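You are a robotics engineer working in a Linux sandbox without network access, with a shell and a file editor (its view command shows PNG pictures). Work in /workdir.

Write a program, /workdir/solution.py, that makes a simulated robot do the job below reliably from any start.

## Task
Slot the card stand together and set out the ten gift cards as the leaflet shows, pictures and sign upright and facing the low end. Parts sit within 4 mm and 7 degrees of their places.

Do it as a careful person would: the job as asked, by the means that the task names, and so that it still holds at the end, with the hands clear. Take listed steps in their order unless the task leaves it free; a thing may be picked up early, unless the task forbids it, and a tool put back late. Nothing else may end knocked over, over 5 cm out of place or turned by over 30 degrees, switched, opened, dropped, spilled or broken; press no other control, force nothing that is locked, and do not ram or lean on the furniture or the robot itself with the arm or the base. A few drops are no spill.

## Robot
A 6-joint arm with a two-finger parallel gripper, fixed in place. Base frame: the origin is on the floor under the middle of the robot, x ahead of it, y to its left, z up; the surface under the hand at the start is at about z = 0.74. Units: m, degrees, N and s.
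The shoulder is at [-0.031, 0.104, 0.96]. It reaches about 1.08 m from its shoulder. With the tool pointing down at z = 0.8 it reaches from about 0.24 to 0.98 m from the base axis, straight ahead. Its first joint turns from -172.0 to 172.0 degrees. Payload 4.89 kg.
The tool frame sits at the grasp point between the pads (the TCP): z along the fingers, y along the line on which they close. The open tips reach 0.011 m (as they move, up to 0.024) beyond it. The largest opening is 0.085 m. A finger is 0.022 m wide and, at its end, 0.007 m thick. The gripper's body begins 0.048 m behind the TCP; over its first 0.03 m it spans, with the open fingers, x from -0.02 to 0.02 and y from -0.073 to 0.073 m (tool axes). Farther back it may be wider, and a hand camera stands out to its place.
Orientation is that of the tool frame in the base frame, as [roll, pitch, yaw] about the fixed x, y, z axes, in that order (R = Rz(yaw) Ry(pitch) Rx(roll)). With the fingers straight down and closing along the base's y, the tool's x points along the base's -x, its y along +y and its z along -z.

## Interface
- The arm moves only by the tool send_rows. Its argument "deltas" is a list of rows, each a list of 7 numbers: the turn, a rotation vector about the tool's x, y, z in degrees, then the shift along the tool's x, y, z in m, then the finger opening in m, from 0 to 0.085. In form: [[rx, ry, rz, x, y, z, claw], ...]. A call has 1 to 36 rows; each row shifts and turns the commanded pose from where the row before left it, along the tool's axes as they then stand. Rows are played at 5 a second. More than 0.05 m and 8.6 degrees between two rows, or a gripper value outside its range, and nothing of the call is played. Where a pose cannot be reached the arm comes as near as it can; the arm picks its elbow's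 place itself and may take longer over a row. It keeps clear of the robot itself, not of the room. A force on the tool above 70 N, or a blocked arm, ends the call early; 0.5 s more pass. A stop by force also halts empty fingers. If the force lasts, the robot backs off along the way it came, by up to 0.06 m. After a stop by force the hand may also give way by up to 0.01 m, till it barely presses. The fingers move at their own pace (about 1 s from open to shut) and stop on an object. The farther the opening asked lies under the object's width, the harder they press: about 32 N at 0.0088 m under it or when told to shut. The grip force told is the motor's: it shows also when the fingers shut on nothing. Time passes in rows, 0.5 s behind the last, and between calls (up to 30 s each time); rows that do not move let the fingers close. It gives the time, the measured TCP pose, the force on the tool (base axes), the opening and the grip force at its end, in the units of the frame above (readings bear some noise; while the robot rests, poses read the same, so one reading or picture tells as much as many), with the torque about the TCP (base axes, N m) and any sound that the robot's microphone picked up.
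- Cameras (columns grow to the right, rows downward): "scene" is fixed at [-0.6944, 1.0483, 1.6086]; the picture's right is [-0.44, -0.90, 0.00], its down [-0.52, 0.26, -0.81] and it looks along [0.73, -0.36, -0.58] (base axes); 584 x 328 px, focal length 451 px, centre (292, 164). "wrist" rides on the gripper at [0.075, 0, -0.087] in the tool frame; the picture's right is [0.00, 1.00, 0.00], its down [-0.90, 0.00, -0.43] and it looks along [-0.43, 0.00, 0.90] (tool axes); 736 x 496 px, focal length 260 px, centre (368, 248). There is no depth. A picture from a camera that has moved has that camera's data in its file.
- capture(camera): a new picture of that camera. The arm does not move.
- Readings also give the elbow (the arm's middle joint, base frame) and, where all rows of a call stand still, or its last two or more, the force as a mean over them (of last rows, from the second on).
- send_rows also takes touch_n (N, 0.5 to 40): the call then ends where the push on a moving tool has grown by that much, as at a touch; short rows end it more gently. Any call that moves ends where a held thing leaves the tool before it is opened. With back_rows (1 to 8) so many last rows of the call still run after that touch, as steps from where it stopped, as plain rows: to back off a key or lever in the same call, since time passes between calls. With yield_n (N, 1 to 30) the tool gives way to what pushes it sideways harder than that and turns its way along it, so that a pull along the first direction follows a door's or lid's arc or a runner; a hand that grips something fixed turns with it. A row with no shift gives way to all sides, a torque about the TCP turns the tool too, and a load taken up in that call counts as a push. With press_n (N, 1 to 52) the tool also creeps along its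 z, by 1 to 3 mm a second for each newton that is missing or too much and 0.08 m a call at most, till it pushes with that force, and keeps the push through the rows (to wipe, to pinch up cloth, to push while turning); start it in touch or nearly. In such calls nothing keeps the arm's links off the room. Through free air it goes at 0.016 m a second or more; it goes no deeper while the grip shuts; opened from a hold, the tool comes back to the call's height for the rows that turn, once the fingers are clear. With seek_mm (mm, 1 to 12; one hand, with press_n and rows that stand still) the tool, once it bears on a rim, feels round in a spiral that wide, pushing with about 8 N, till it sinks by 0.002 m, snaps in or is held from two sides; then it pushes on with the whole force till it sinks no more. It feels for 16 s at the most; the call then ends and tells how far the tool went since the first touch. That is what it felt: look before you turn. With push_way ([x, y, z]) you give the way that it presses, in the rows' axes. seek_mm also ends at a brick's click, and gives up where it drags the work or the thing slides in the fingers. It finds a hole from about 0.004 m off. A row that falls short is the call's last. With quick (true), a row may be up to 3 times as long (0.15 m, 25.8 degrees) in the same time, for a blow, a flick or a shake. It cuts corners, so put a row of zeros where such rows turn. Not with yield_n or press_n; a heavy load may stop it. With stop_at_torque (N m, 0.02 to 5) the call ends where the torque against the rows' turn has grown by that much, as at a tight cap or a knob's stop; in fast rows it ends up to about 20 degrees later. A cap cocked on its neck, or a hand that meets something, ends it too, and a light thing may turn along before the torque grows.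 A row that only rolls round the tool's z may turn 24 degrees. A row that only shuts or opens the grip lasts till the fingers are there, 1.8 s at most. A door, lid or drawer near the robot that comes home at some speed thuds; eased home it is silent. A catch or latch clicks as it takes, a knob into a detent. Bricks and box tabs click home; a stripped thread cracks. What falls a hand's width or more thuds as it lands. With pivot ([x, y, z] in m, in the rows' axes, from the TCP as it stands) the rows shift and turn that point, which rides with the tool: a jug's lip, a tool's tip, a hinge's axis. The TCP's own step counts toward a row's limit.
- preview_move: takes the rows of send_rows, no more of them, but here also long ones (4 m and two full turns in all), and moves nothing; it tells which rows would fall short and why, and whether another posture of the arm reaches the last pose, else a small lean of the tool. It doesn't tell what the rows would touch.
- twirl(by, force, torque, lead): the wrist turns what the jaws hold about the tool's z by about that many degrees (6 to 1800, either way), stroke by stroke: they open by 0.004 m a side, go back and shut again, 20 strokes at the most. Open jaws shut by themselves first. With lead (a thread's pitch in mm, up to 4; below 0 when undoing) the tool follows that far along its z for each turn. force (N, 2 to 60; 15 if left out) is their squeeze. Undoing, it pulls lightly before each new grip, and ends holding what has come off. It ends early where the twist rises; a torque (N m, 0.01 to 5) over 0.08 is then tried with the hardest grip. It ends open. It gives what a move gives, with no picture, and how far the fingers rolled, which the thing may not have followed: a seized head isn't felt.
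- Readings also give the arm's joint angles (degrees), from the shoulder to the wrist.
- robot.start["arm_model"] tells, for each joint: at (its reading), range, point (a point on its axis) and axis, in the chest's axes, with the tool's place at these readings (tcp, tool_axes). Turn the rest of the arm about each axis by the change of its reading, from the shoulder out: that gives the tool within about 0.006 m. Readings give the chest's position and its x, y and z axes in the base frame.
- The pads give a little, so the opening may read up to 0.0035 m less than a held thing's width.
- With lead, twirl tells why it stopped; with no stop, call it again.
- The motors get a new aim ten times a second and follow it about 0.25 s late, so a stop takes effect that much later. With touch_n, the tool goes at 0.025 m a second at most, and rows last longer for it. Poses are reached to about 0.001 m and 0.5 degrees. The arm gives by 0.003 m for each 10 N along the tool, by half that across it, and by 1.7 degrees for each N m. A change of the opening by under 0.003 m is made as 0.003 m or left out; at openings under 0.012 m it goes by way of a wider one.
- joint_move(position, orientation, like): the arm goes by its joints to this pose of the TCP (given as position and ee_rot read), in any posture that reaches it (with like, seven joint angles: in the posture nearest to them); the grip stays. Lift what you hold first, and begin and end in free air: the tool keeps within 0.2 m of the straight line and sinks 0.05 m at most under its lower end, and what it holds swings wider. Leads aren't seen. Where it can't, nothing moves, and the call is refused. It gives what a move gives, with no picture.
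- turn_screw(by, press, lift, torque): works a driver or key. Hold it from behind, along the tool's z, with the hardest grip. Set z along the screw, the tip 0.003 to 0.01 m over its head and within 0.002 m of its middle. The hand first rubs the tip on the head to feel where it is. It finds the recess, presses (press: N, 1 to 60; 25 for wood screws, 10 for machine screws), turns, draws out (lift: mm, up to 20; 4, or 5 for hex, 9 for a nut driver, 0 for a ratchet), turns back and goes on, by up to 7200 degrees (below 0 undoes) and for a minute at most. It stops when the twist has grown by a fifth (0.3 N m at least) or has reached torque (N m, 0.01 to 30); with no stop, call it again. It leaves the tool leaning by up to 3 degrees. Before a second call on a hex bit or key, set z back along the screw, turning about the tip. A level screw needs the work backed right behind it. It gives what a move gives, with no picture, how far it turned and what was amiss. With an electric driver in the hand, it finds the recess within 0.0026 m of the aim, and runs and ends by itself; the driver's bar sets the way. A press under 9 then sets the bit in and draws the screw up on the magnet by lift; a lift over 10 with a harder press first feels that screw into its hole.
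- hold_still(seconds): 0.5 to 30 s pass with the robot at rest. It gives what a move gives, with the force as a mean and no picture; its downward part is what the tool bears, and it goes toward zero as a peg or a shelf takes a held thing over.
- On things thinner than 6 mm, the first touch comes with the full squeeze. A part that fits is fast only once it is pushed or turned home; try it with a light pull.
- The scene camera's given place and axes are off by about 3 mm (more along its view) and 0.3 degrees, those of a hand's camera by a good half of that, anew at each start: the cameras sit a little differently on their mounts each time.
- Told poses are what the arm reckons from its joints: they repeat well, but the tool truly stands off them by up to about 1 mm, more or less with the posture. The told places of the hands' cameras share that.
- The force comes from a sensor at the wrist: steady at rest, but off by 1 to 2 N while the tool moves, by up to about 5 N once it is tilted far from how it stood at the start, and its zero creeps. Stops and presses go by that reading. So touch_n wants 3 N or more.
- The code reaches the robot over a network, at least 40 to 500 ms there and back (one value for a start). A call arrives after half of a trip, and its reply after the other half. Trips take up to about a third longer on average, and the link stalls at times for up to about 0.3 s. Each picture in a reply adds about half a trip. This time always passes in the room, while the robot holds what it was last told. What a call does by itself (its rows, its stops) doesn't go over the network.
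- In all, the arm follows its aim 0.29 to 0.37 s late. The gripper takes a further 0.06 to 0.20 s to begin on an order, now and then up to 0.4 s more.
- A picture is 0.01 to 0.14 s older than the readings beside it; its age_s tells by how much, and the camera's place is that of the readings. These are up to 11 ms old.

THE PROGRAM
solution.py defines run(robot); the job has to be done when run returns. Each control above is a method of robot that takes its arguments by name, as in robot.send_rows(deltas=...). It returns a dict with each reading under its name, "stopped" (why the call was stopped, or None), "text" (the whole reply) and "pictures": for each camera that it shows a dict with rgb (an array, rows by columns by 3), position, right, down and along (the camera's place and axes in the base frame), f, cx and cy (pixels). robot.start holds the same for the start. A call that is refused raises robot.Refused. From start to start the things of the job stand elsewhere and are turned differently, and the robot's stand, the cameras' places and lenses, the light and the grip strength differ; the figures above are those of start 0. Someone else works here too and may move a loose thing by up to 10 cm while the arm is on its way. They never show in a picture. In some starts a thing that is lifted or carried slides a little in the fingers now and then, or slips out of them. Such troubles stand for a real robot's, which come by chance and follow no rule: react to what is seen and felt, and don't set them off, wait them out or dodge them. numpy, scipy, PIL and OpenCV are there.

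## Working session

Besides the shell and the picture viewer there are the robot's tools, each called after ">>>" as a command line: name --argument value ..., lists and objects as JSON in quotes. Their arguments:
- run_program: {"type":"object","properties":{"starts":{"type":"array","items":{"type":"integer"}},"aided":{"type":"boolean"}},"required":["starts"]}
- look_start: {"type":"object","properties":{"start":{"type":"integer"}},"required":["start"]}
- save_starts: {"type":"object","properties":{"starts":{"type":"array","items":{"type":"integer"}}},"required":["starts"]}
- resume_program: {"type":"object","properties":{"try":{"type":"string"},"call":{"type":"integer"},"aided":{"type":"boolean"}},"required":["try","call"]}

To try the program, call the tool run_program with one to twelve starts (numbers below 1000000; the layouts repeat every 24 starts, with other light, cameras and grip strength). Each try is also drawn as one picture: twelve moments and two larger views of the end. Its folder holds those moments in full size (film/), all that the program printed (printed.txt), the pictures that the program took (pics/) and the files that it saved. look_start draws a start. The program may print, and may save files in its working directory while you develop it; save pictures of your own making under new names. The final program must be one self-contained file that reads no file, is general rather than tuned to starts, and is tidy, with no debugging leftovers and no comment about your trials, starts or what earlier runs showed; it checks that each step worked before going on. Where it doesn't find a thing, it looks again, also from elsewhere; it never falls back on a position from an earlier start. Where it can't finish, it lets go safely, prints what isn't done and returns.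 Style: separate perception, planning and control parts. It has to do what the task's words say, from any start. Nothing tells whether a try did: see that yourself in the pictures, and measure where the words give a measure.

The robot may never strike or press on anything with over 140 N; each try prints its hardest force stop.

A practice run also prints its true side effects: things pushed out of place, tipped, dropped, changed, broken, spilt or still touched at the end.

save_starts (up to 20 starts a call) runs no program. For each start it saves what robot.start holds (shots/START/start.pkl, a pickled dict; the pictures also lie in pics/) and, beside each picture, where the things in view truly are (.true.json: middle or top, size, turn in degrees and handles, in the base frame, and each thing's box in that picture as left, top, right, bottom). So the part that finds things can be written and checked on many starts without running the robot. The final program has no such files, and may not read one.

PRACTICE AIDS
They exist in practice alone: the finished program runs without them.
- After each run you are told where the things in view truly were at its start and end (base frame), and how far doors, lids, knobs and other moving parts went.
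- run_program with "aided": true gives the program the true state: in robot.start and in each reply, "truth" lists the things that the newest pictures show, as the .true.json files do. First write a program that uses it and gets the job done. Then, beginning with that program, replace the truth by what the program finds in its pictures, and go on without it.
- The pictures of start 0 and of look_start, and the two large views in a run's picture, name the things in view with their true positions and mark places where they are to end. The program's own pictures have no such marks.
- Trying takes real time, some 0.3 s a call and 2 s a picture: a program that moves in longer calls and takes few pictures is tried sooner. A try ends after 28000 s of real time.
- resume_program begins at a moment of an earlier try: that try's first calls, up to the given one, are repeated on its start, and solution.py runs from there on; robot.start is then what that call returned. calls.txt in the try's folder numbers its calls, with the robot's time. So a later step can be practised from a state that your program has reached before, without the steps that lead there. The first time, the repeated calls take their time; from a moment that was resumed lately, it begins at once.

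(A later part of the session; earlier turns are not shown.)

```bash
        for (name, colours), (middle, height) in zip(LEAFLET, STEPS[::-1]):
            place = shift(SLACK / 2, SIDE_Y + middle - SLACK, height + RAIL_HEIGHT - Rail.rim)
            rails.append(Rail(name, RAILS[name], None, [self.board, *sides], place))
            cards += [Card(colour, [rails[-1]], shift(x, 0, -SLOT_DEPTH))
                      for colour, x in zip(colours, slot_places(len(colours)))]
        toppers = [Topper(f"{name} butterfly", TOPPER, self.kit @ holder, [rails[0]], shift(x, 0, -SOCKET_DEPTH))
                   for name, holder, x in zip(("left", "right"), TOPPER_HOLDERS, (-SOCKET_X, SOCKET_X))]
        sign = Sign("sign", SIGN, self.kit @ SIGN_HOLDER, [self.board], shift(0, SIGN_Y, -SIGN_DEPTH))
        self.parts = [*sides, *rails, *cards, *toppers, sign]

    def others(self, part):
        return [other for other in (self.board, *self.parts) if other.pose is not None and other is not part]

    def solids(self, without=None):
        return [*fixtures(self.kit), *(part.solid() for part in self.others(without))]

    def room(self, without=None):
        obstacles = [part.obstacle() for part in self.others(without)]
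        suspected = [Solid(pose, part.shape.boxes, ()) for part in self.parts if part.pose is None for pose in part.suspected]
        return Room(self.arm.kinematics, self.kit, [*fixtures(self.kit), *obstacles], suspected)

    def place_of(self, pose, point=(0, 0, 0)):
        return apply(inverse(self.kit) @ pose, point)

    def free_holders(self, part):
        """The holders for this kind of part in which nothing else stands or lies, the nearest to the stand first."""
        others = [other.solid() for other in self.others(part) if other is not self.board]
        holders = sorted(part.holders, key=lambda holder: np.linalg.norm(holder[:3, 3] - (0, -100, 0)))
        return [self.kit @ holder for holder in holders if clearance(apply(self.kit @ holder, part.shape.skin), others) > 4]

    def slots(self, part):
        """Where the part could be standing."""
        return [*self.free_holders(part), *([part.seat()] if part.bearers[0].pose is not None else [])]

    def lose(self, part, pose):
        part.pose, part.done, part.suspected = None, False, [pose, *self.slots(part)]
        part.last_seen = np.minimum(self.place_of(pose, part.shape.middle), (np.inf, np.inf, 30.0))

    def travel(self, goal):
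        points = hand_points(self.arm.claw)
        if self.held:
            sagging = [inverse(end) @ raised(end, -0.6 * self.held.sag) @ self.grip for end in (self.arm.aim, goal)]
            points = np.concatenate([points, *(apply(pose, self.held.shape.skin) for pose in sagging)])
        self.arm.sweep(self.room(self.held).route(self.arm.aim, goal, points), goal)


class Scout(Workplace):
    """Finds the kit and its parts."""

    def look_from(self, tool):
        self.travel(raised(tool, self.room().lift(tool, hand_points(self.arm.claw))))
        return self.arm.look()

    def look_at(self, part, pose, tool):
        """A picture from over a grasp, shifted toward the stand's front so that a plate shows its face."""
        toward = np.sign(apply(inverse(pose) @ self.kit, (0, -400, 0))[1])
        return self.look_from(shift(*pose[:3, 1] * toward * part.aside + Z * HOVER) @ tool)

    def look_around(self, place):
        self.arm.claw = 85.0
        tools = list(itertools.islice(self.room().viewpoints(place), 4))
        return [self.look_from(tool) for tool in sorted(tools, key=self.arm.kinematics.roll)]

    def find_kit(self):
        arm, views = self.arm, self.first_views
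        arm.claw = 85.0
        for _ in range(3):
            rough, score = find_tray(views)
            arm.move(raised(arm.aim, max(0.0, rough[2, 3] + 240 - arm.aim[2, 3])), hand_pose(rough, 0, -30, 260))
            views = [arm.look()]
            found = find_board(views[0], rough)
            note('tray', score, found.support)
            if found.support > 0.5:
                for place in ((-30, 0, 150, 0, 0), (0, -10, 130, -90, 15), (0, 20, 160, -90, -12), (30, 0, 150, 180, 0)):
                    arm.move(hand_pose(found.pose, *place))
                    views.append(arm.look())
                sides = [Solid(found.pose @ holder, SIDE.boxes, ANY) for holder in SIDE_HOLDERS]
                fit, arm.mount_error = calibrate(views, found.pose, sides)
                note('calibrated', fit.support, twist_of(arm.mount_error))
                if fit.support > 0.7:
                    self.kit, self.board = fit.pose, Part("base", BOARD, fit.pose)
                    self.board.done, arm.white = True, board_white(views, self.kit, sides)
                    return
                arm.mount_error = np.eye(4)
            views = [views[0], arm.look_from_afar()]
        raise Setback("the tray with the base was not found")

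    def survey_cards(self):
        """Notes which card stands in which holder."""
        holders, solids, best = [self.kit @ holder for holder in CARD_HOLDERS], self.solids(), (-1.0, [])
        for place in ((-285, -200, 200, -90, -15), (-285, -130, 220, -90, -15), (-240, -220, 230, -90, -20)):
            names, share = name_cards(self.look_from(hand_pose(self.kit, *place)), holders, solids)
            best = max(best, (share, names))
            note('cards', names, share)
            if share > 0.4:
                break
        for name, holder in zip(best[1], holders):
            next(part for part in self.parts if part.name == f"{name} card").pose = holder @ turn(X, -4)

    def survey_rails(self, rails):
        """Finds those of the rails that lie upright on the mat."""
        self.arm.claw = 85.0
        for place in ((250, -30, 190), (200, -60, 200, 0), (100, -120, 210)):
            missing = {rail.name: rail for rail in rails if rail.pose is None}
            if missing:
                view = self.look_from(hand_pose(self.kit, *place))
                for name, pose in find_rails(view, self.kit, missing, self.solids()).items():
                    missing[name].pose = pose

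    def take_stock(self):
        self.find_kit()
        self.list_parts()
        self.survey_cards()
        rails = [part for part in self.parts if isinstance(part, Rail)]
        for rail in rails:
            self.lose(rail, self.kit @ shift(250, -60))
        self.survey_rails(rails)

    def recognise(self, part, view, pose):
        """Measures a part that should stand at about this pose; if it doesn't, its place is unknown."""
        solids = self.solids(part)
        fit, evidence = measure(view, part.shape, part.colours, pose, part.play, part.wobbles, solids, part.reaches)
        note('   recognise', part.name, 'v', view.index, 'edges %.2f %.2f' % (fit.share, fit.support), 'evidence %.2f' % evidence)
        if fit.share < 0.45 or fit.share + evidence < 0.8:
            self.lose(part, pose)
            raise Setback("it is not where it should be")
        part.pose = fit.pose
        if part.printed and part.face is None:
            part.face = face_of([view], part.shape, part.pose, solids)
        note_truth(self, part)

    def audit(self, views, found=None):
        """Gives up for lost those parts that the views should show, but don't."""
        for part in self.parts:
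            if part.pose is not None and part is not found and is_missing(views, part.shape, part.colours, part.pose, self.solids(part), part.name):
                print(f"{part.name}: it is no longer where it was")
                self.lose(part, part.pose)

    def search(self, part):
        """Looks for a part around the place where it was last seen, and then all over the tray."""
        everywhere = [(-290, -50, 0), (-100, -50, 0), (100, -50, 0), (290, -50, 0), (0, 90, 0)]
        places = [part.last_seen, *sorted(everywhere, key=lambda place: np.linalg.norm(place - part.last_seen))]
        for place in places:
            for _ in range(2):
                views, solids = self.look_around(place), self.solids()
                fit, share = find_loose(views, part.outline, part.colours, solids, self.kit, place, part.suspected)
                note_found(self, part, views, solids, place, fit, share)
                if share < 0.15:
                    break
                middle = self.place_of(fit.pose, part.shape.middle)
                if np.linalg.norm((middle - place)[:2]) < 80 and fit.share > 0.55:
                    part.pose, part.oriented = part.orient(views, fit.pose, solids)
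                    note_truth(self, part)
                    self.audit(views, part)
                    return
                place = np.minimum(middle, (np.inf, np.inf, 30.0))
            if isinstance(part, Rail) and place is part.last_seen:
                self.survey_rails([part])
                if part.pose is not None:
                    return
        raise Setback("it was not found")


class Fitter(Scout):
    """Takes parts and sets them into their slots."""

    def slot_of(self, part):
        """The slot that the part stands in, if it does."""
        return next((slot for slot in self.slots(part) if slant(part.pose[:3, 2]) < 13
                     and np.linalg.norm(difference(slot, part.pose)[:3]) < 4), None)

    def stance(self, part):
        """The part's pose once the fingers have closed on it: they tip it upright in a slot."""
        if part.holders and self.slot_of(part) is not None:
            return part.pose @ turn(X, -difference(upright(part.pose), part.pose)[3])
        return part.pose

    def look_again(self, part, pick):
        """The pick, corrected by a last look at a part that stands in a slot or lies level on the mat."""
        self.arm.claw = pick.opening
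        self.recognise(part, self.look_at(part, pick.start, pick.tool), pick.start)
        start = self.stance(part)
        tool = start @ pick.grasp.tool
        if np.linalg.norm(difference(pick.tool, tool)[:3]) > 6:
            raise Setback("it has moved")
        return pick._replace(start=start, tool=tool)

    def close_on(self, part, pose, grasp, leeway=0.0):
        """Grips the part at this pose; the pads centre it, but along them it stays where it is."""
        arm = self.arm
        arm.grip(0)
        note('   gripped', arm.opening, arm.force)
        slack = 0.4 + 0.12 * grasp.width
        if not grasp.width - slack < arm.opening < grasp.width + slack + leeway:
            self.held = None
            self.lose(part, pose)
            raise Setback("the fingers did not close on it")
        off = difference(arm.pose, pose @ grasp.tool) * (1, 0, 1, 0, 1, 0) * (leeway == 0)
        self.held, self.grip, arm.holding = part, twist(off) @ inverse(grasp.tool), grasp.width

    def take(self, part, pick):
        """Comes in along the fingers, grips the part and lifts it free."""
        arm, angled = self.arm, not np.allclose(pick.tool, pick.start @ pick.grasp.tool, atol=2.0)
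        arm.claw = pick.opening
        note('   grasp', twist_of(pick.grasp.tool), arm.claw, angled)
        self.travel(pick.tool @ shift(z=-HOVER))
        if arm.feel(pick.tool, limit=6, step=4) and difference(arm.pose, pick.tool)[2] > 2.5:
            self.lose(part, pick.start)
            raise Setback("the fingers met something on their way to it")
        self.close_on(part, pick.start, pick.grasp, pick.opening * angled)
        way = pick.start[:3, 2] if self.slot_of(part) is not None else Z
        arm.move(shift(*way * (part.rim + 5)) @ arm.aim, step=6, rest=0)

    def tool_for(self, seat, x=0.0, y=0.0, z=0.0):
        """The tool's pose with the held part on its way into the seat."""
        return self.held.entering(seat, x, y, z) @ inverse(self.grip)

    def offset_from(self, seat):
        return apply(inverse(seat), (self.arm.pose @ self.grip)[:3, 3]) - apply(inverse(seat), self.held.entering(seat)[:3, 3])

    def check_seat(self, part):
        """Measures, from just over the seat, what bears the part; and how a rail sits in the fingers."""
        view, bearer = self.arm.look(), part.bearers[0]
        if isinstance(part, Rail):
            pivot = apply(inverse(self.grip), (0, 0, tip_reach(RAIL_WIDTH) - 4))
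            fit = fit_shape([view], part.shape, view.tool @ self.grip, (1.5, 0.15, 4, 0.2, 2, 0.15),
                            self.solids(part), (9, 7, 5, 3, 2, 2), pivot=pivot)
            if fit.share > 0.6:
                self.grip = inverse(view.tool) @ fit.pose
        part.pose = view.tool @ self.grip
        note_truth(self, part)
        fit = fit_shape([view], bearer.shape, bearer.pose, (0.7, 0.7, 0.4, 0.1, 0.1, 0.1), self.solids(bearer))
        if fit.share > 0.5:
            bearer.pose = fit.pose

    def press_in(self, seat, *way, limit):
        """Follows offsets from the seat until the held part meets something; returns its offset then."""
        self.arm.feel(*(self.tool_for(seat, *offset) for offset in way), limit=limit)
        note(f'   feel {ncall()}', np.array(way[-1]), '->', self.offset_from(seat), 'F', seat[:3, :3].T @ self.arm.force)
        return self.offset_from(seat)

    def square_up(self, part, seat, rim, level):
        """Presses the held plate onto the rim beside its slot, which levels it and tells how low it hangs."""
        height = max(level + rim + 2, rim + 0.6 * part.sag)
        self.arm.move(self.tool_for(seat, z=height), self.tool_for(seat, y=-7.5, z=height), step=6, rest=0)
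        slide = self.press_in(seat, (0, -7.5, rim - 12), limit=part.squaring)[2] - rim
        if slide < -4:
            raise Setback("it found no rim")
        self.grip = self.grip @ shift(z=-slide)
        self.arm.move(self.tool_for(seat, y=-7.5, z=rim + 3), self.tool_for(seat, z=rim + 3), step=4, rest=0)

    def insert_plate(self, part, seat, rim):
        """Lowers the held part into its slot; where it is blocked, lifts it and tries a little aside."""
        way = []
        for attempt, (x, y) in enumerate([(0.0, 0.0), *part.offsets]):
            way += [(x, y, way[0][2])] if way else []
            level = self.press_in(seat, *way, (x, y, -8), limit=part.press)[2]
            if level < -6.5:
                raise Setback("it found nothing to stand on")
            if level < part.home:
                return level
            way = [(x, y, max(level, rim) + 2.5)]
            if attempt % 12 == 0:
                self.square_up(part, seat, rim, level)
                way = [(0, 0, rim + 3)]
        raise Setback("it does not go in")

    def insert_rail(self, part, seat):
        """Taps the tilted rail along the steps until its notches take both sides, then draws it forward and down."""
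        x, y = 4.5, part.setback
        blocked = self.press_in(seat, (x, y, -3), limit=7)[2]
        for offset in part.offsets:
            hooked = self.press_in(seat, (x, y, blocked + 3), (offset, y, blocked + 3), (offset, y, -7), limit=7)[2]
            x = offset
            if hooked < blocked - 3.1:
                break
        else:
            raise Setback("its notches do not take the sides")
        height = hooked + 0.4
        for along, across in ((0, -0.6), (-0.6, -0.9), (0.6, -0.9), (0, -1.6), (-1.2, -1.0), (1.2, -1.0), (0, -2.2)):
            level = self.press_in(seat, (x, y, height), (offset + along, across, height),
                                  (offset + along, across, -7), limit=7)[2]
            if level < max(hooked - 1.7, 1.2):
                return
            x, y, height = offset + along, across, level + 3.0

    def let_go(self, part):
        arm = self.arm
        arm.grip(arm.holding + 2 * part.release)
        self.held = None
        arm.move(arm.aim @ shift(z=-HOVER), step=8, rest=0)

    def set_in(self, part, stopover):
        """Carries the held part to its seat or to a stopover, sets it in, lets go and looks how it sits."""
        arm, (seat, rim) = self.arm, (part.seat(), part.rim) if stopover is None else (stopover, part.holder_rim)
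        self.travel(self.tool_for(seat, y=part.setback, z=rim + part.sag))
        if stopover is None:
            self.check_seat(part)
            seat = part.seat()
            arm.move(self.tool_for(seat, y=part.setback, z=rim + part.sag - 3), step=3, rest=0)
        if isinstance(part, Rail):
            self.insert_rail(part, seat)
        else:
            level = self.insert_plate(part, seat, rim)
            if isinstance(part, Side):
                # In the same corner of their slots the sides stand as far apart as the rails' notches.
                arm.move(self.tool_for(seat, -SLACK - 0.8, -SLACK - 0.8, level + 0.3), step=1.0)
                seat = seat @ shift(-SLACK, -SLACK)
        part.pose = seat
        self.let_go(part)
        if not part.oriented:
            self.lose(part, seat)
        else:
            self.recognise(part, self.look_at(part, seat, seat @ part.grasps()[0].tool if stopover is not None else seat @ inverse(self.grip)), seat)
            note('released', part.name, part.misplacement(seat), part.sits_in(seat))


class Builder(Fitter):
    """Takes the parts one by one to their seats, and picks up what falls."""

    TRIES = 14

    def lower_onto(self, pose):
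        """Carries the held part over a pose and lowers it until it touches."""
        self.travel(raised(pose, self.held.sag) @ inverse(self.grip))
        touched = self.arm.feel(raised(pose, -12) @ inverse(self.grip), limit=4)
        note('   lowered', touched, (self.arm.pose @ self.grip)[2, 3] - pose[2, 3])

    def stand_up(self, part, stands, holder):
        """Stands the held plate on its edges and swings the loose fingers round it, till it can go into the holder."""
        arm = self.arm
        for pose, swing in stands:
            note('   stand', twist_of(inverse(self.kit) @ pose), lean_of(swing[0]), lean_of(swing[-1]))
            self.lower_onto(pose)
            arm.grip(LOOSE)
            tools = [arm.aim, *(pose @ grasp.tool for grasp in swing)]
            arm.follow([tool for a, b in zip(tools, tools[1:]) for tool in arm.kinematics.line(a, b, 10.0, 8.0)])
            self.close_on(part, pose, swing[-1])
        self.set_in(part, holder)

    def retrieve(self, part, pick, stands, holder):
        self.take(part, pick)
        arm = self.arm
        arm.move(raised(arm.aim, self.room(part).lift(arm.aim, apply(self.grip, part.shape.skin))), step=10)
        note('   lifted', arm.opening)
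        if arm.opening > part.shape.thickness + 1.5:
            raise Setback("it is jammed in the fingers")
        self.stand_up(part, stands, holder)

    def lay_down(self, part, pick, pose):
        self.take(part, pick)
        self.lower_onto(pose)
        self.let_go(part)
        self.lose(part, pose)

    def move(self, part, pick, stopover):
        settled = self.slot_of(part) is not None or isinstance(part, Rail) and slant(part.pose[:3, 2]) < 3
        self.take(part, self.look_again(part, pick) if settled else pick)
        self.set_in(part, stopover)

    def next_step(self, part):
        """What to do next about a part that is not done, as a function; None if there is no way for now."""
        if part.pose is None:
            return functools.partial(self.search, part)
        room, holders = self.room(part), self.free_holders(part)
        in_slot = self.slot_of(part) is not None
        stopovers = [holder for holder in holders if not part.sits_in(holder)]
        plan = part.oriented and (in_slot or not part.stands) and plan_move(room, part, self.stance(part), stopovers)
        if plan:
            return functools.partial(self.move, part, *plan)
        if in_slot and part.oriented and part.stands and part.sits_in(self.slot_of(part)):
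            return None
        plan = plan_retrieval(room, part, part.pose, holders)
        if plan:
            return functools.partial(self.retrieve, part, *plan)
        plan = plan_rest(room, part, holders)
        return plan and functools.partial(self.lay_down, part, *plan)

    def back_off(self):
        """After a setback: puts what is held somewhere safe, and draws the hand back."""
        arm, part = self.arm, self.held
        if part and arm.holding:
            try:
                self.put_aside(part)
                return
            except Setback as setback:
                print(f"{part.name}: {setback}")
        if self.held:
            if arm.holding:
                arm.feel(raised(arm.aim, -150), limit=4, step=4)
            self.lose(part, arm.pose @ self.grip)
            self.held = None
        arm.grip(max(arm.claw, arm.opening + 8) if arm.claw < 20 else arm.claw)
        arm.feel(arm.aim @ shift(z=-25), limit=10, step=5)

    def put_aside(self, part):
        """Takes a part that did not go in to where it can be gripped afresh."""
        arm, room = self.arm, self.room(part)
        grasp = Grasp(inverse(self.grip), arm.holding)
        arm.move(raised(arm.aim, part.rim + 5), step=6)
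        righting = part.stands and plan_righting(room, part, grasp, self.free_holders(part))
        if righting:
            self.stand_up(part, *righting)
            return
        pose = next((pose for pose in resting_poses(room, part, grasp) if room.lets_rise(apply(pose, part.shape.skin))
                     and can_release(room, part, pose @ grasp.tool, grasp, 0.3)), None) if isinstance(part, Rail) else None
        if pose is None:
            self.set_in(part, self.free_holders(part)[0])
        else:
            self.lower_onto(pose)
            self.let_go(part)
            self.lose(part, pose)

    def work(self):
        """Does the first step that can be done, in the leaflet's order; returns whether there was one."""
        for part in self.parts:
            if not part.done and all(bearer.done for bearer in part.bearers):
                part.done = bool(part.oriented and part.sits_in(part.seat()))
                step = None if part.done or part.tries >= self.TRIES else self.next_step(part)
                note('NO PLAN', part.name, twist_of(inverse(self.kit) @ part.pose)) if not step and not part.done and part.pose is not None else None
                if step:
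                    checkpoint(self)
                    note(f'== {part.name} {step.func.__name__} call {ncall()}')
                    part.tries += 1 + 3 * (step.func == self.search and part.tries > 5)
                    try:
                        step()
                    except Setback as setback:
                        print(f"{part.name}: {setback}")
                        part.tries += 4 * ("not found" in str(setback))
                        self.back_off()
                    return True
        return False

    def build(self):
        if self.kit is None:
            self.take_stock()
        for _ in range(2):
            while self.work():
                pass
            self.arm.claw = 85.0
            self.audit([self.look_from(hand_pose(self.kit, *place)) for place in ((-60, -150, 200, -90, -20), (60, -150, 200, -90, -20), (0, -10, 260, -90, 0))])
            if all(part.done for part in self.parts):
                break
        print("not done:", [part.name for part in self.parts if not part.done])


def run(robot):
    builder = make_builder(robot)
    try:
        builder.build()
    except Setback as setback:
        print("STOP", setback)
        builder.arm.look(); builder.arm.look_from_afar()


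E
python3 - <<'E'
import sys; sys.path.insert(0,'/workdir/dev')
from sub import *
sub(3,'''def hunt(evidence''','''def is_missing(views, shape, colours, pose, solids, name=''):
    """Whether views that have the place in plain sight speak against a shape being at this pose."""
    if sum(view.shows(apply(pose, shape.tiles), solids).mean() for view in views) < 0.8:
        return False
    fit = fit_shape(views, shape, pose, (1.0, 1.0, 0.7, 2.0, 0.5, 0.5), solids, (3, 2, 2))
    note('      audit', name, 'edges %.2f evidence %.2f' % (fit.share, Evidence(views, colours, solids).share(shape, fit.pose)), difference(pose, fit.pose))
    return fit.share + Evidence(views, colours, solids).share(shape, fit.pose) < 0.45


def hunt(evidence''')
sub(3,'''            if total * fit.share ** 2 > best[0]:
                best = total * fit.share ** 2, fit, evidence.share(shape, fit.pose)''','''            if total * fit.share ** 3 > best[0]:
                best = total * fit.share ** 3, fit, evidence.share(shape, fit.pose)''')
E
./build.sh src/m6_job.py dev/hooks.py; cat dev/t_plan.py
```

```text
import sys; sys.path.insert(0,'/workdir/dev')
from lg import *
import json,time,types
note=lambda *a:None
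exec(open('/workdir/src/m6_job.py').read())
def truekit(s):
    for t in json.load(open(f'/workdir/shots/{s}/pics/000_scene.true.json'))['things']:
        if t['name']=='blue gift card': return shift(t['centre'][0]*1000,t['centre'][1]*1000,767)@turn(Z,t['yaw'])@shift(235.5,181.2,0)
names='blue green white red orange teal black purple pink yellow'.split()
def world(s):
    d=pickle.load(open(f'/workdir/shots/{s}/start.pkl','rb'))
    b=Builder.__new__(Builder); b.arm=types.SimpleNamespace(kinematics=Kinematics(d)); b.kit=truekit(s); b.board=Part('base',BOARD,b.kit); b.list_parts()
    for p in b.parts:
        if isinstance(p,Card): p.pose=b.kit@CARD_HOLDERS[names.index(p.name.split()[0])]@turn(X,-4)
        if isinstance(p,Rail):
            t=[t for t in json.load(open(f'/workdir/shots/{s}/pics/000_scene.true.json'))['things'] if t['name']==p.name][0]
            p.pose=shift(*np.array(t['centre'])*1000)@shift(z=10)@turn(Z,t['yaw'])
    return b
if __name__=='__main__':
  for s in map(int,sys.argv[1:]):
    b=world(s); out=[]; t0=time.time()
    for p in b.parts:
        m=b.plan(p)
        if m:
            g=m.grasp; tip=apply(g,(0,0,tip_reach(p.width))); lean=np.degrees(np.arctan2(-g[0,2],-g[2,2]))
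            out.append(f"{p.name[:3]}:{tip[0]:.0f},{tip[2]:.0f},f{abs(heading(g@FINGERS_DOWN)):.0f},l{lean:.0f},o{m.opening:.0f}"+('' if m.stopover is None else ' RELAY'+str(difference(b.kit,m.stopover)[:2].round())))
        else: out.append(p.name+' FAIL')
        p.pose=p.seat()@turn(X,-3 if isinstance(p,Card) else 0); p.done=True
    print(s,round(time.time()-t0,1),' '.join(out))
    r=b.room(); print('   views',[r.reaches(hand_pose(b.kit,*a),14)*1 for a in ((-285,-200,200,-90,-15),(250,-30,190),(200,-60,200,0),(100,-120,210),(0,-90,250,-90,-25),(0,-10,230,90,0))],[len(list(r.viewpoints((x,y,0)))) for x,y in ((-330,60),(-330,-180),(0,0),(330,60),(330,-180))])
```

```bash
cd /workdir; ls; wc -l src/*.py dev/hooks.py; cat src/m1_geometry.py src/m2_kit.py
```

```text
__pycache__
build.sh
dev
pics
runs
sheet.py
shots
solution.py
src
src_v1
src_v2
start0
tab.py
view
   157 src/m1_geometry.py
   216 src/m2_kit.py
   536 src/m3_perception.py
   548 src/m4_planning.py
   102 src/m5_control.py
   473 src/m6_job.py
    77 dev/hooks.py
  2109 total
"""Builds the gift card stand of the leaflet and fills it.

Lengths are in mm and angles in degrees; a pose is a 4 x 4 matrix.  The kit's frame has its origin
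on the middle of the base board's top, x to the right and y toward the stand's high end.
"""
import collections
import functools
import itertools
import re

import cv2
import numpy as np
from scipy.ndimage import gaussian_filter1d, map_coordinates
from scipy.optimize import linear_sum_assignment
from scipy.spatial.transform import Rotation

# ======================================================================================
# Geometry
# ======================================================================================

X, Y, Z = np.eye(3)

# Boxes at a pose, with the colours that they show; room that is merely kept clear has none.
Solid = collections.namedtuple("Solid", "pose boxes colours")


def pose_of(rotation=np.eye(3), position=(0, 0, 0)):
    pose = np.eye(4)
    pose[:3, :3], pose[:3, 3] = rotation, position
    return pose


def shift(x=0.0, y=0.0, z=0.0):
    return pose_of(position=(x, y, z))


def turn(axis, angle):
    return twist(np.r_[0, 0, 0, axis * angle])


def twist(step):
    """The pose of six numbers: a shift and a rotation vector."""
    return pose_of(cv2.Rodrigues(np.radians(np.asarray(step[3:], float)))[0], step[:3])


def twist_of(pose):
    return np.r_[pose[:3, 3], Rotation.from_matrix(pose[:3, :3]).as_rotvec(degrees=True)]


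def inverse(pose):
    return pose_of(pose[:3, :3].T, -pose[:3, :3].T @ pose[:3, 3])


def apply(pose, points):
    return np.asarray(points, float) @ pose[:3, :3].T + pose[:3, 3]


def difference(reference, pose):
    """Where a pose stands in the frame of another, as a shift and a rotation vector."""
    return twist_of(inverse(reference) @ pose)


def raised(pose, height):
    return shift(z=height) @ pose


def heading(pose):
    """The turn about the vertical that is left of a pose when its lean is taken out."""
    return np.degrees(np.arctan2(pose[1, 0] - pose[0, 1], pose[0, 0] + pose[1, 1]))


def upright(pose):
    return shift(*pose[:3, 3]) @ turn(Z, heading(pose))


def slant(axis):
    """The angle between a unit vector and the vertical."""
    return np.degrees(np.arccos(np.clip(axis[2], -1, 1)))


def wrap(angle):
    return (angle + 180.0) % 360.0 - 180.0


def box(x, y, z):
    """An axis-parallel box from its three ranges, as its lowest and highest corner."""
    return np.sort(np.array([x, y, z], float), axis=1).T


def corners_of(boxes):
    return np.array([list(itertools.product(*block.T)) for block in boxes])


def hidden(eye, points, solids):
    """Which points are behind one of the solids, seen from eye."""
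    covered = np.zeros(len(points), bool)
    for pose, boxes, colours in solids:
        if colours:
            local = inverse(pose)
            origin = apply(local, eye)
            ray = (apply(local, points) - origin)[:, None, :] + 1e-9
            near, far = (boxes[:, 0] + 0.1 - origin) / ray, (boxes[:, 1] - 0.1 - origin) / ray
            enter, leave = np.minimum(near, far).max(2), np.maximum(near, far).min(2)
            covered |= ((enter < leave) & (enter < 1) & (leave > 0)).any(1)
    return covered


def distances(points, solids, reach=10.0):
    """The distance from each point to the nearest solid, up to reach; below zero inside one."""
    least = np.full(len(points), reach)
    extent = corners_of([np.array([points.min(0), points.max(0)])])[0]
    for pose, boxes, _ in solids:
        into = inverse(pose)
        bounds = apply(into, extent)
        near = boxes[(boxes[:, 0] < bounds.max(0) + reach).all(1) & (boxes[:, 1] > bounds.min(0) - reach).all(1)]
        local = apply(into, points) if len(near) else None
        for low, high in near:
            outside = np.maximum(low - local, local - high)
            gap = np.linalg.norm(np.maximum(outside, 0), axis=1) + np.minimum(outside.max(1), 0)
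            least = np.minimum(least, gap)
    return least


def clearance(points, solids, reach=10.0):
    return distances(points, solids, reach).min()


def skin(solids, spacing):
    """Points all over the faces of the solids."""
    points = []
    for pose, boxes, _ in solids:
        for low, high in boxes:
            ticks = [np.linspace(a, b, int(np.ceil((b - a) / spacing)) + 1) for a, b in zip(low, high)]
            grid = np.stack(np.meshgrid(*ticks), -1).reshape(-1, 3)
            points.append(apply(pose, grid[((grid == low) | (grid == high)).any(1)]))
    return np.concatenate(points)


def tiles_of(boxes, size):
    """Tiles that cover the outside of a set of boxes: their middles, and their normals times their areas."""
    def within(points, blocks):
        return ((points[:, None] > blocks[:, 0]) & (points[:, None] < blocks[:, 1])).all(2).any(1)

    middles, normals = [], []
    for i, block in enumerate(boxes):
        counts = np.ceil((block[1] - block[0]) / size).astype(int)
        pitch = (block[1] - block[0]) / counts
        for axis, end in itertools.product(range(3), range(2)):
            ticks = [low + (np.arange(n) + 0.5) * step for low, n, step in zip(block[0], counts, pitch)]
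            ticks[axis] = [block[end, axis]]
            points, normal = np.array(list(itertools.product(*ticks))), np.eye(3)[axis] * (2 * end - 1)
            points = points[~within(points + 0.01 * normal, boxes) & ~within(points - 0.01 * normal, boxes[:i])]
            middles.append(points)
            normals.append(np.tile(normal * pitch.prod() / pitch[axis], (len(points), 1)))
    return np.concatenate(middles), np.concatenate(normals)


# ======================================================================================
# The kit: its parts, its tray and its leaflet
# ======================================================================================

class Shape:
    """A rigid body: boxes that fill it, and the edges by which it is recognised.

    An edge is (start, end, inward, contrast).  Inward points into the face that the edge bounds;
    contrast is 1 where that face is the brighter side, -1 where it is darker, 0 if either.
    Inside the box named printed its faces may show other colours than its own.
    """

    def __init__(self, boxes, edges, printed=np.zeros((2, 3)), tile=8.0):
        self.boxes, self.edges = np.array(boxes, float), list(edges)
        self.start, self.end, self.inward, self.contrast = (
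            np.array([edge[i] for edge in edges], float) for i in range(4))
        self.tiles, self.normals = tiles_of(self.boxes, tile)
        self.plain = ~((self.tiles > printed[0]) & (self.tiles < printed[1])).all(1)
        self.middle = np.average(self.tiles, axis=0, weights=np.linalg.norm(self.normals, axis=1))
        self.skin = skin([Solid(np.eye(4), self.boxes, ())], 6.0)
        self.thickness = np.ptp(self.skin[:, 1])

    def turned(self, axis, angle):
        """A turn about its middle."""
        return shift(*self.middle) @ turn(axis, angle) @ shift(*-self.middle)

    def flips(self):
        return [np.eye(4), *(self.turned(axis, 180) for axis in (X, Y, Z))]


def outline(corners, normal, contrast):
    """The edges of a face whose corners run anticlockwise about its normal."""
    corners = np.array(corners, float)
    return [(a, b, np.cross(normal, b - a) / np.linalg.norm(b - a), contrast)
            for a, b in zip(corners, np.roll(corners, -1, axis=0))]


def rectangle(x, y, z, length, width, contrast):
    corners = [(x + i * length / 2, y + j * width / 2, z) for i, j in ((-1, -1), (1, -1), (1, 1), (-1, 1))]
    return outline(corners, Z, contrast)


def plate_edges(profile, thickness):
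    """The edges of a plate that stands in the x-z plane."""
    front = np.array([(x, -thickness / 2, z) for x, z in profile])
    back = front + Y * thickness
    across = [(a, b, Z, 0) for a, b in zip(front, back)]
    return outline(front, -Y, 0) + outline(back[::-1], Y, 0) + across


def plain_plate(width, thickness, height, **options):
    profile = [(-width / 2, 0), (width / 2, 0), (width / 2, height), (-width / 2, height)]
    return Shape([box((-width / 2, width / 2), (-thickness / 2, thickness / 2), (0, height))],
                 plate_edges(profile, thickness), **options)


PLATE = 6.0                         # thickness of the sides and the sign
SIDE_X, SIDE_Y, SIGN_Y = 100.0, 11.0, -74.0     # the board's slots
SLACK = 0.6                         # between a wooden part and each wall of its slot
TAB_LENGTH, TAB_DEPTH = 90.0, 8.5
STEPS = ((-47.0, 18.0), (0.0, 60.0), (47.0, 102.0))     # middle and height of each step
NOTCH_WIDTH, NOTCH_DEPTH = 25.0, 6.0                    # in each step
RAIL_LENGTH, RAIL_WIDTH, RAIL_HEIGHT, RAIL_NOTCH = 286.0, 24.0, 20.0, 4.0
SLOT_PITCH, SLOT_LENGTH, SLOT_MOUTH, SLOT_DEPTH = 69.0, 66.0, 5.5, 13.0
SOCKET_X, SOCKET_WIDTH, SOCKET_DEPTH = 127.0, 8.8, 13.0
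CARD_WIDTH, CARD_THICKNESS, CARD_HEIGHT = 64.0, 2.0, 89.0
SIGN_LENGTH, SIGN_HEIGHT, SIGN_DEPTH = 160.0, 34.0, 9.0
STEM = 7.8
MAT_Z, TABLE_Z = -12.0, -27.0
MAT_X, MAT_Y = (-393.0, 393.0), (-212.0, 94.0)
SURFACE_HEIGHT = 740.0              # the table's top in the base frame, roughly


def board_shape():
    edges = rectangle(0, 0, 0, 250, 172, 1) + rectangle(0, SIGN_Y, 0, 161.3, 7.2, -1)
    for x in (-SIDE_X, SIDE_X):
        edges += rectangle(x, SIDE_Y, 0, 7.1, 91.3, -1)
    return Shape([box((-125, 125), (-86, 86), (MAT_Z, 0))], edges, tile=20.0)


def side_shape():
    """Origin in the middle of the shoulder over the tab, x toward the high end."""
    ends, half = (-70.0, -23.3, 23.3, 70.0), PLATE / 2
    boxes = [box((-TAB_LENGTH / 2, TAB_LENGTH / 2), (-half, half), (-TAB_DEPTH, 1))]
    top = []
    for (middle, height), low, high in zip(STEPS, ends, ends[1:]):
        left, right, floor = middle - NOTCH_WIDTH / 2, middle + NOTCH_WIDTH / 2, height - NOTCH_DEPTH
        top += [(low, height), (left, height), (left, floor), (right, floor), (right, height), (high, height)]
        boxes += [box((low, ends[-1]), (-half, half), (0, floor)), box((low, left), (-half, half), (0, height)),
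                  box((right, ends[-1]), (-half, half), (0, height))]
    tab = TAB_LENGTH / 2
    bottom = [(ends[0], 0), (-tab, 0), (-tab, -TAB_DEPTH), (tab, -TAB_DEPTH), (tab, 0), (ends[-1], 0)]
    return Shape(boxes, plate_edges(bottom + top[::-1], PLATE))


def slot_places(count):
    return (np.arange(count) - (count - 1) / 2) * SLOT_PITCH


def rail_shape(slots, sockets):
    """Origin in the middle of the top face, x along the rail."""
    edges = rectangle(0, 0, 0, RAIL_LENGTH, RAIL_WIDTH, 1)
    for x in slot_places(slots):
        edges += rectangle(x, 0, 0, SLOT_LENGTH, SLOT_MOUTH, -1)
    for x in (-SOCKET_X, SOCKET_X) if sockets else ():
        edges += rectangle(x, 0, 0, SOCKET_WIDTH, SOCKET_WIDTH, -1)
    half_length, half_width = RAIL_LENGTH / 2, RAIL_WIDTH / 2
    return Shape([box((-half_length, half_length), (-half_width, half_width), (-RAIL_HEIGHT, 0))], edges, tile=12.0)


def topper_shape():
    """Origin under the stem, the wings along x."""
    wing = [(4, 56.5), (7, 53.7), (10.5, 52.8), (14.5, 54.5), (17.2, 59), (17.4, 64), (15.7, 69), (20.3, 77.5),
            (21.7, 82.5), (20, 87), (16.5, 88.5), (10, 85.8), (5, 80.5), (1.5, 75)]
    stem = plain_plate(STEM, STEM, 64.5)
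    wings = plate_edges(wing + [(-x, z) for x, z in wing[::-1]], PLATE)
    half = PLATE / 2
    boxes = [stem.boxes[0], box((-15.5, 15.5), (-half, half), (56.5, 75))]
    boxes += [box((8 * side, 19.5 * side), (-half, half), (76, 84)) for side in (-1, 1)]
    return Shape(boxes, stem.edges + [edge for edge in wings[:-2 * len(wing)] if edge[0][0] * edge[1][0] > 0], tile=5.0)


BOARD, SIDE, TOPPER = board_shape(), side_shape(), topper_shape()
CARD = plain_plate(CARD_WIDTH, CARD_THICKNESS, CARD_HEIGHT, printed=box((-26, 26), (-2, 2), (8, 82)))
SIGN = plain_plate(SIGN_LENGTH, PLATE, SIGN_HEIGHT)
RAIL_HOLES = {"socket rail": (3, True), "four slot rail": (4, False), "three slot rail": (3, False)}
RAILS = {name: rail_shape(*holes) for name, holes in RAIL_HOLES.items()}
BLANK_RAIL = Shape(RAILS["socket rail"].boxes, [
    (a - Z * RAIL_HEIGHT, b - Z * RAIL_HEIGHT, *rest)
    for a, b, *rest in plain_plate(RAIL_LENGTH, RAIL_WIDTH, RAIL_HEIGHT).edges], tile=12.0)

# The tray's holders, as the poses of the parts that stand in them.
SIDE_HOLDERS = (shift(-88, -164.5, 0), shift(88, -164.5, 0) @ turn(Z, 180))
HOLDER_DEPTH = 9.0
CARD_HOLDERS = tuple(shift(x, -183 + 62 * row, -HOLDER_DEPTH) for x in (-235, -335) for row in range(5))
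TOPPER_HOLDERS = (shift(368.6, 11, -HOLDER_DEPTH), shift(368.6, 72, -HOLDER_DEPTH))
SIGN_HOLDER = shift(370, -121.7, -HOLDER_DEPTH) @ turn(Z, -90)
# Where a part can be laid level across empty holders or on the board, as x, y and the turn about z.
RESTS = ((0, -164.5, 0), (-235, -90, 90), (-235, -28, 90), (0, -70, 0), (-105, 0, 90), (105, 0, 90), (0, -164.5, 180))

# Colours by their hue: the logarithms of red over green and of blue over green.
HUES = {"blue": (-0.31, 0.24), "green": (-0.21, -0.30), "red": (0.75, -0.12), "orange": (0.44, -0.61),
        "teal": (-0.64, -0.04), "purple": (0.22, 0.38), "pink": (0.29, 0.08), "yellow": (0.12, -0.70),
        "white": (0.02, -0.02), "black": (0.05, -0.04), "mat": (-0.18, -0.02), "wood": (0.12, -0.25),
        "brown": (0.34, -0.42)}
ANY, WOOD, PRINT = tuple(HUES), ("wood",), ("white", "pink", "wood")
BACKGROUND = ("white", "wood", "brown", "mat")
BOARD_COLOUR = np.array([0.98, 0.85, 0.665])

FIXTURES = (
    ([box(MAT_X, MAT_Y, (TABLE_Z, MAT_Z))], ("mat",)),
    ([box((MAT_X[0] - 6, MAT_X[1] + 6), (MAT_Y[0] - 6, MAT_Y[1] + 6), (TABLE_Z, MAT_Z - 0.01))], ("wood", "brown")),
    ([box((-135, 135), (-20, 20), (MAT_Z, -2)), box((-20, 20), (-96, 96), (MAT_Z, -2))], ("red", "pink")),
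    ([box((358, 382), (-210, -32), (MAT_Z, 0))]
     + [box((x - 54, x + 54), (-177, -152), (MAT_Z, 0)) for x in (-88, 88)]
     + [box((-378, -193), (y - 10, y + 10), (MAT_Z, 0)) for y in range(-183, 66, 62)]
     + [box((356, 381), (y - 12.5, y + 12.5), (MAT_Z, 4)) for y in (11, 72)], WOOD),
    ([box((-520, 440), (-243, 115), (-60, TABLE_Z))], ("white",)),
    ([box((-900, 600), (-250, 500), (-60, TABLE_Z - 0.01))], BACKGROUND),
    # The room of the leaflet, which leans behind the tray.
    ([box((-320, 320), (y, y + 30), (TABLE_Z, TABLE_Z + 1.1 * (y - 100))) for y in range(130, 400, 30)], ()))
WALL_X = 590.0


def fixtures(kit):
    return [Solid(kit, np.array(boxes), colours) for boxes, colours in FIXTURES]


# The leaflet's steps 3 to 8: the rails from the top step down, and their cards from left to right.
LEAFLET = (("socket rail", ("red", "black", "white")),
           ("four slot rail", ("blue", "purple", "orange", "teal")),
           ("three slot rail", ("pink", "green", "yellow")))
CARD_COLOURS = [colour for _, colours in LEAFLET for colour in colours]


# ======================================================================================
# The gripper
# ======================================================================================

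FINGERS_DOWN = turn(X, 180)
# What stands out farthest on a finger's side of the hand, with y counted from the pad's face.
HAND_CORNERS = ((-11, 7.5, 23), (11, 7.5, 23), (-11, 0, 23), (11, 0, 23), (0, 14, 17), (0, 30, -27), (0, 52, -65))


def tip_reach(opening):
    """How far the finger tips stand beyond the TCP."""
    return np.sqrt(57.5 ** 2 - (opening / 2 - 5.5) ** 2) - 33.3


def link(start, end, half_width, radius):
    """A bar of the finger linkage between two joints (y, z)."""
    run = np.subtract(end, start)
    pose = shift(0, *start) @ turn(X, np.degrees(np.arctan2(run[1], run[0])))
    return pose, box((-half_width, half_width), (-radius, np.linalg.norm(run) + radius), (-radius, radius))[None]


def gripper_solids(tool, opening):
    face, tip = opening / 2, tip_reach(opening)
    swing = np.arcsin((face - 5.5) / 57.5)
    elbow = (30.6 + 31.7 * np.cos(0.58 - swing), -83.5 + 31.7 * np.sin(0.58 - swing))
    finger = [(np.eye(4), np.array([box((-11, 11), (face, face + 7.5), (tip - 38, tip)),
                                    box((-8, 8), (face, face + 14), (tip - 48, tip - 6))])),
              link((face + 7.5, tip - 44), (13, -77), 19.5, 6.5),
              link((face + 25.5, tip - 51), elbow, 14, 5.5), link(elbow, (30, -83), 8, 8)]
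    body = np.array([box((-20, 20), (-24, 24), (-70, -48)), box((-38, 38), (-42, 42), (-240, -66))])
    fingers = [Solid(tool @ turn(Z, angle) @ pose, boxes, ANY) for angle in (0, 180) for pose, boxes in finger]
    return [*fingers, Solid(tool, body, ANY)]


@functools.lru_cache(maxsize=None)
def hand_points(opening):
    """Points all over the gripper and its camera, in the tool's frame."""
    camera = Solid(np.eye(4), box((38, 100), (-22, 22), (-125, -75))[None], ())
    return skin([*gripper_solids(np.eye(4), opening), camera], 7.0)
```

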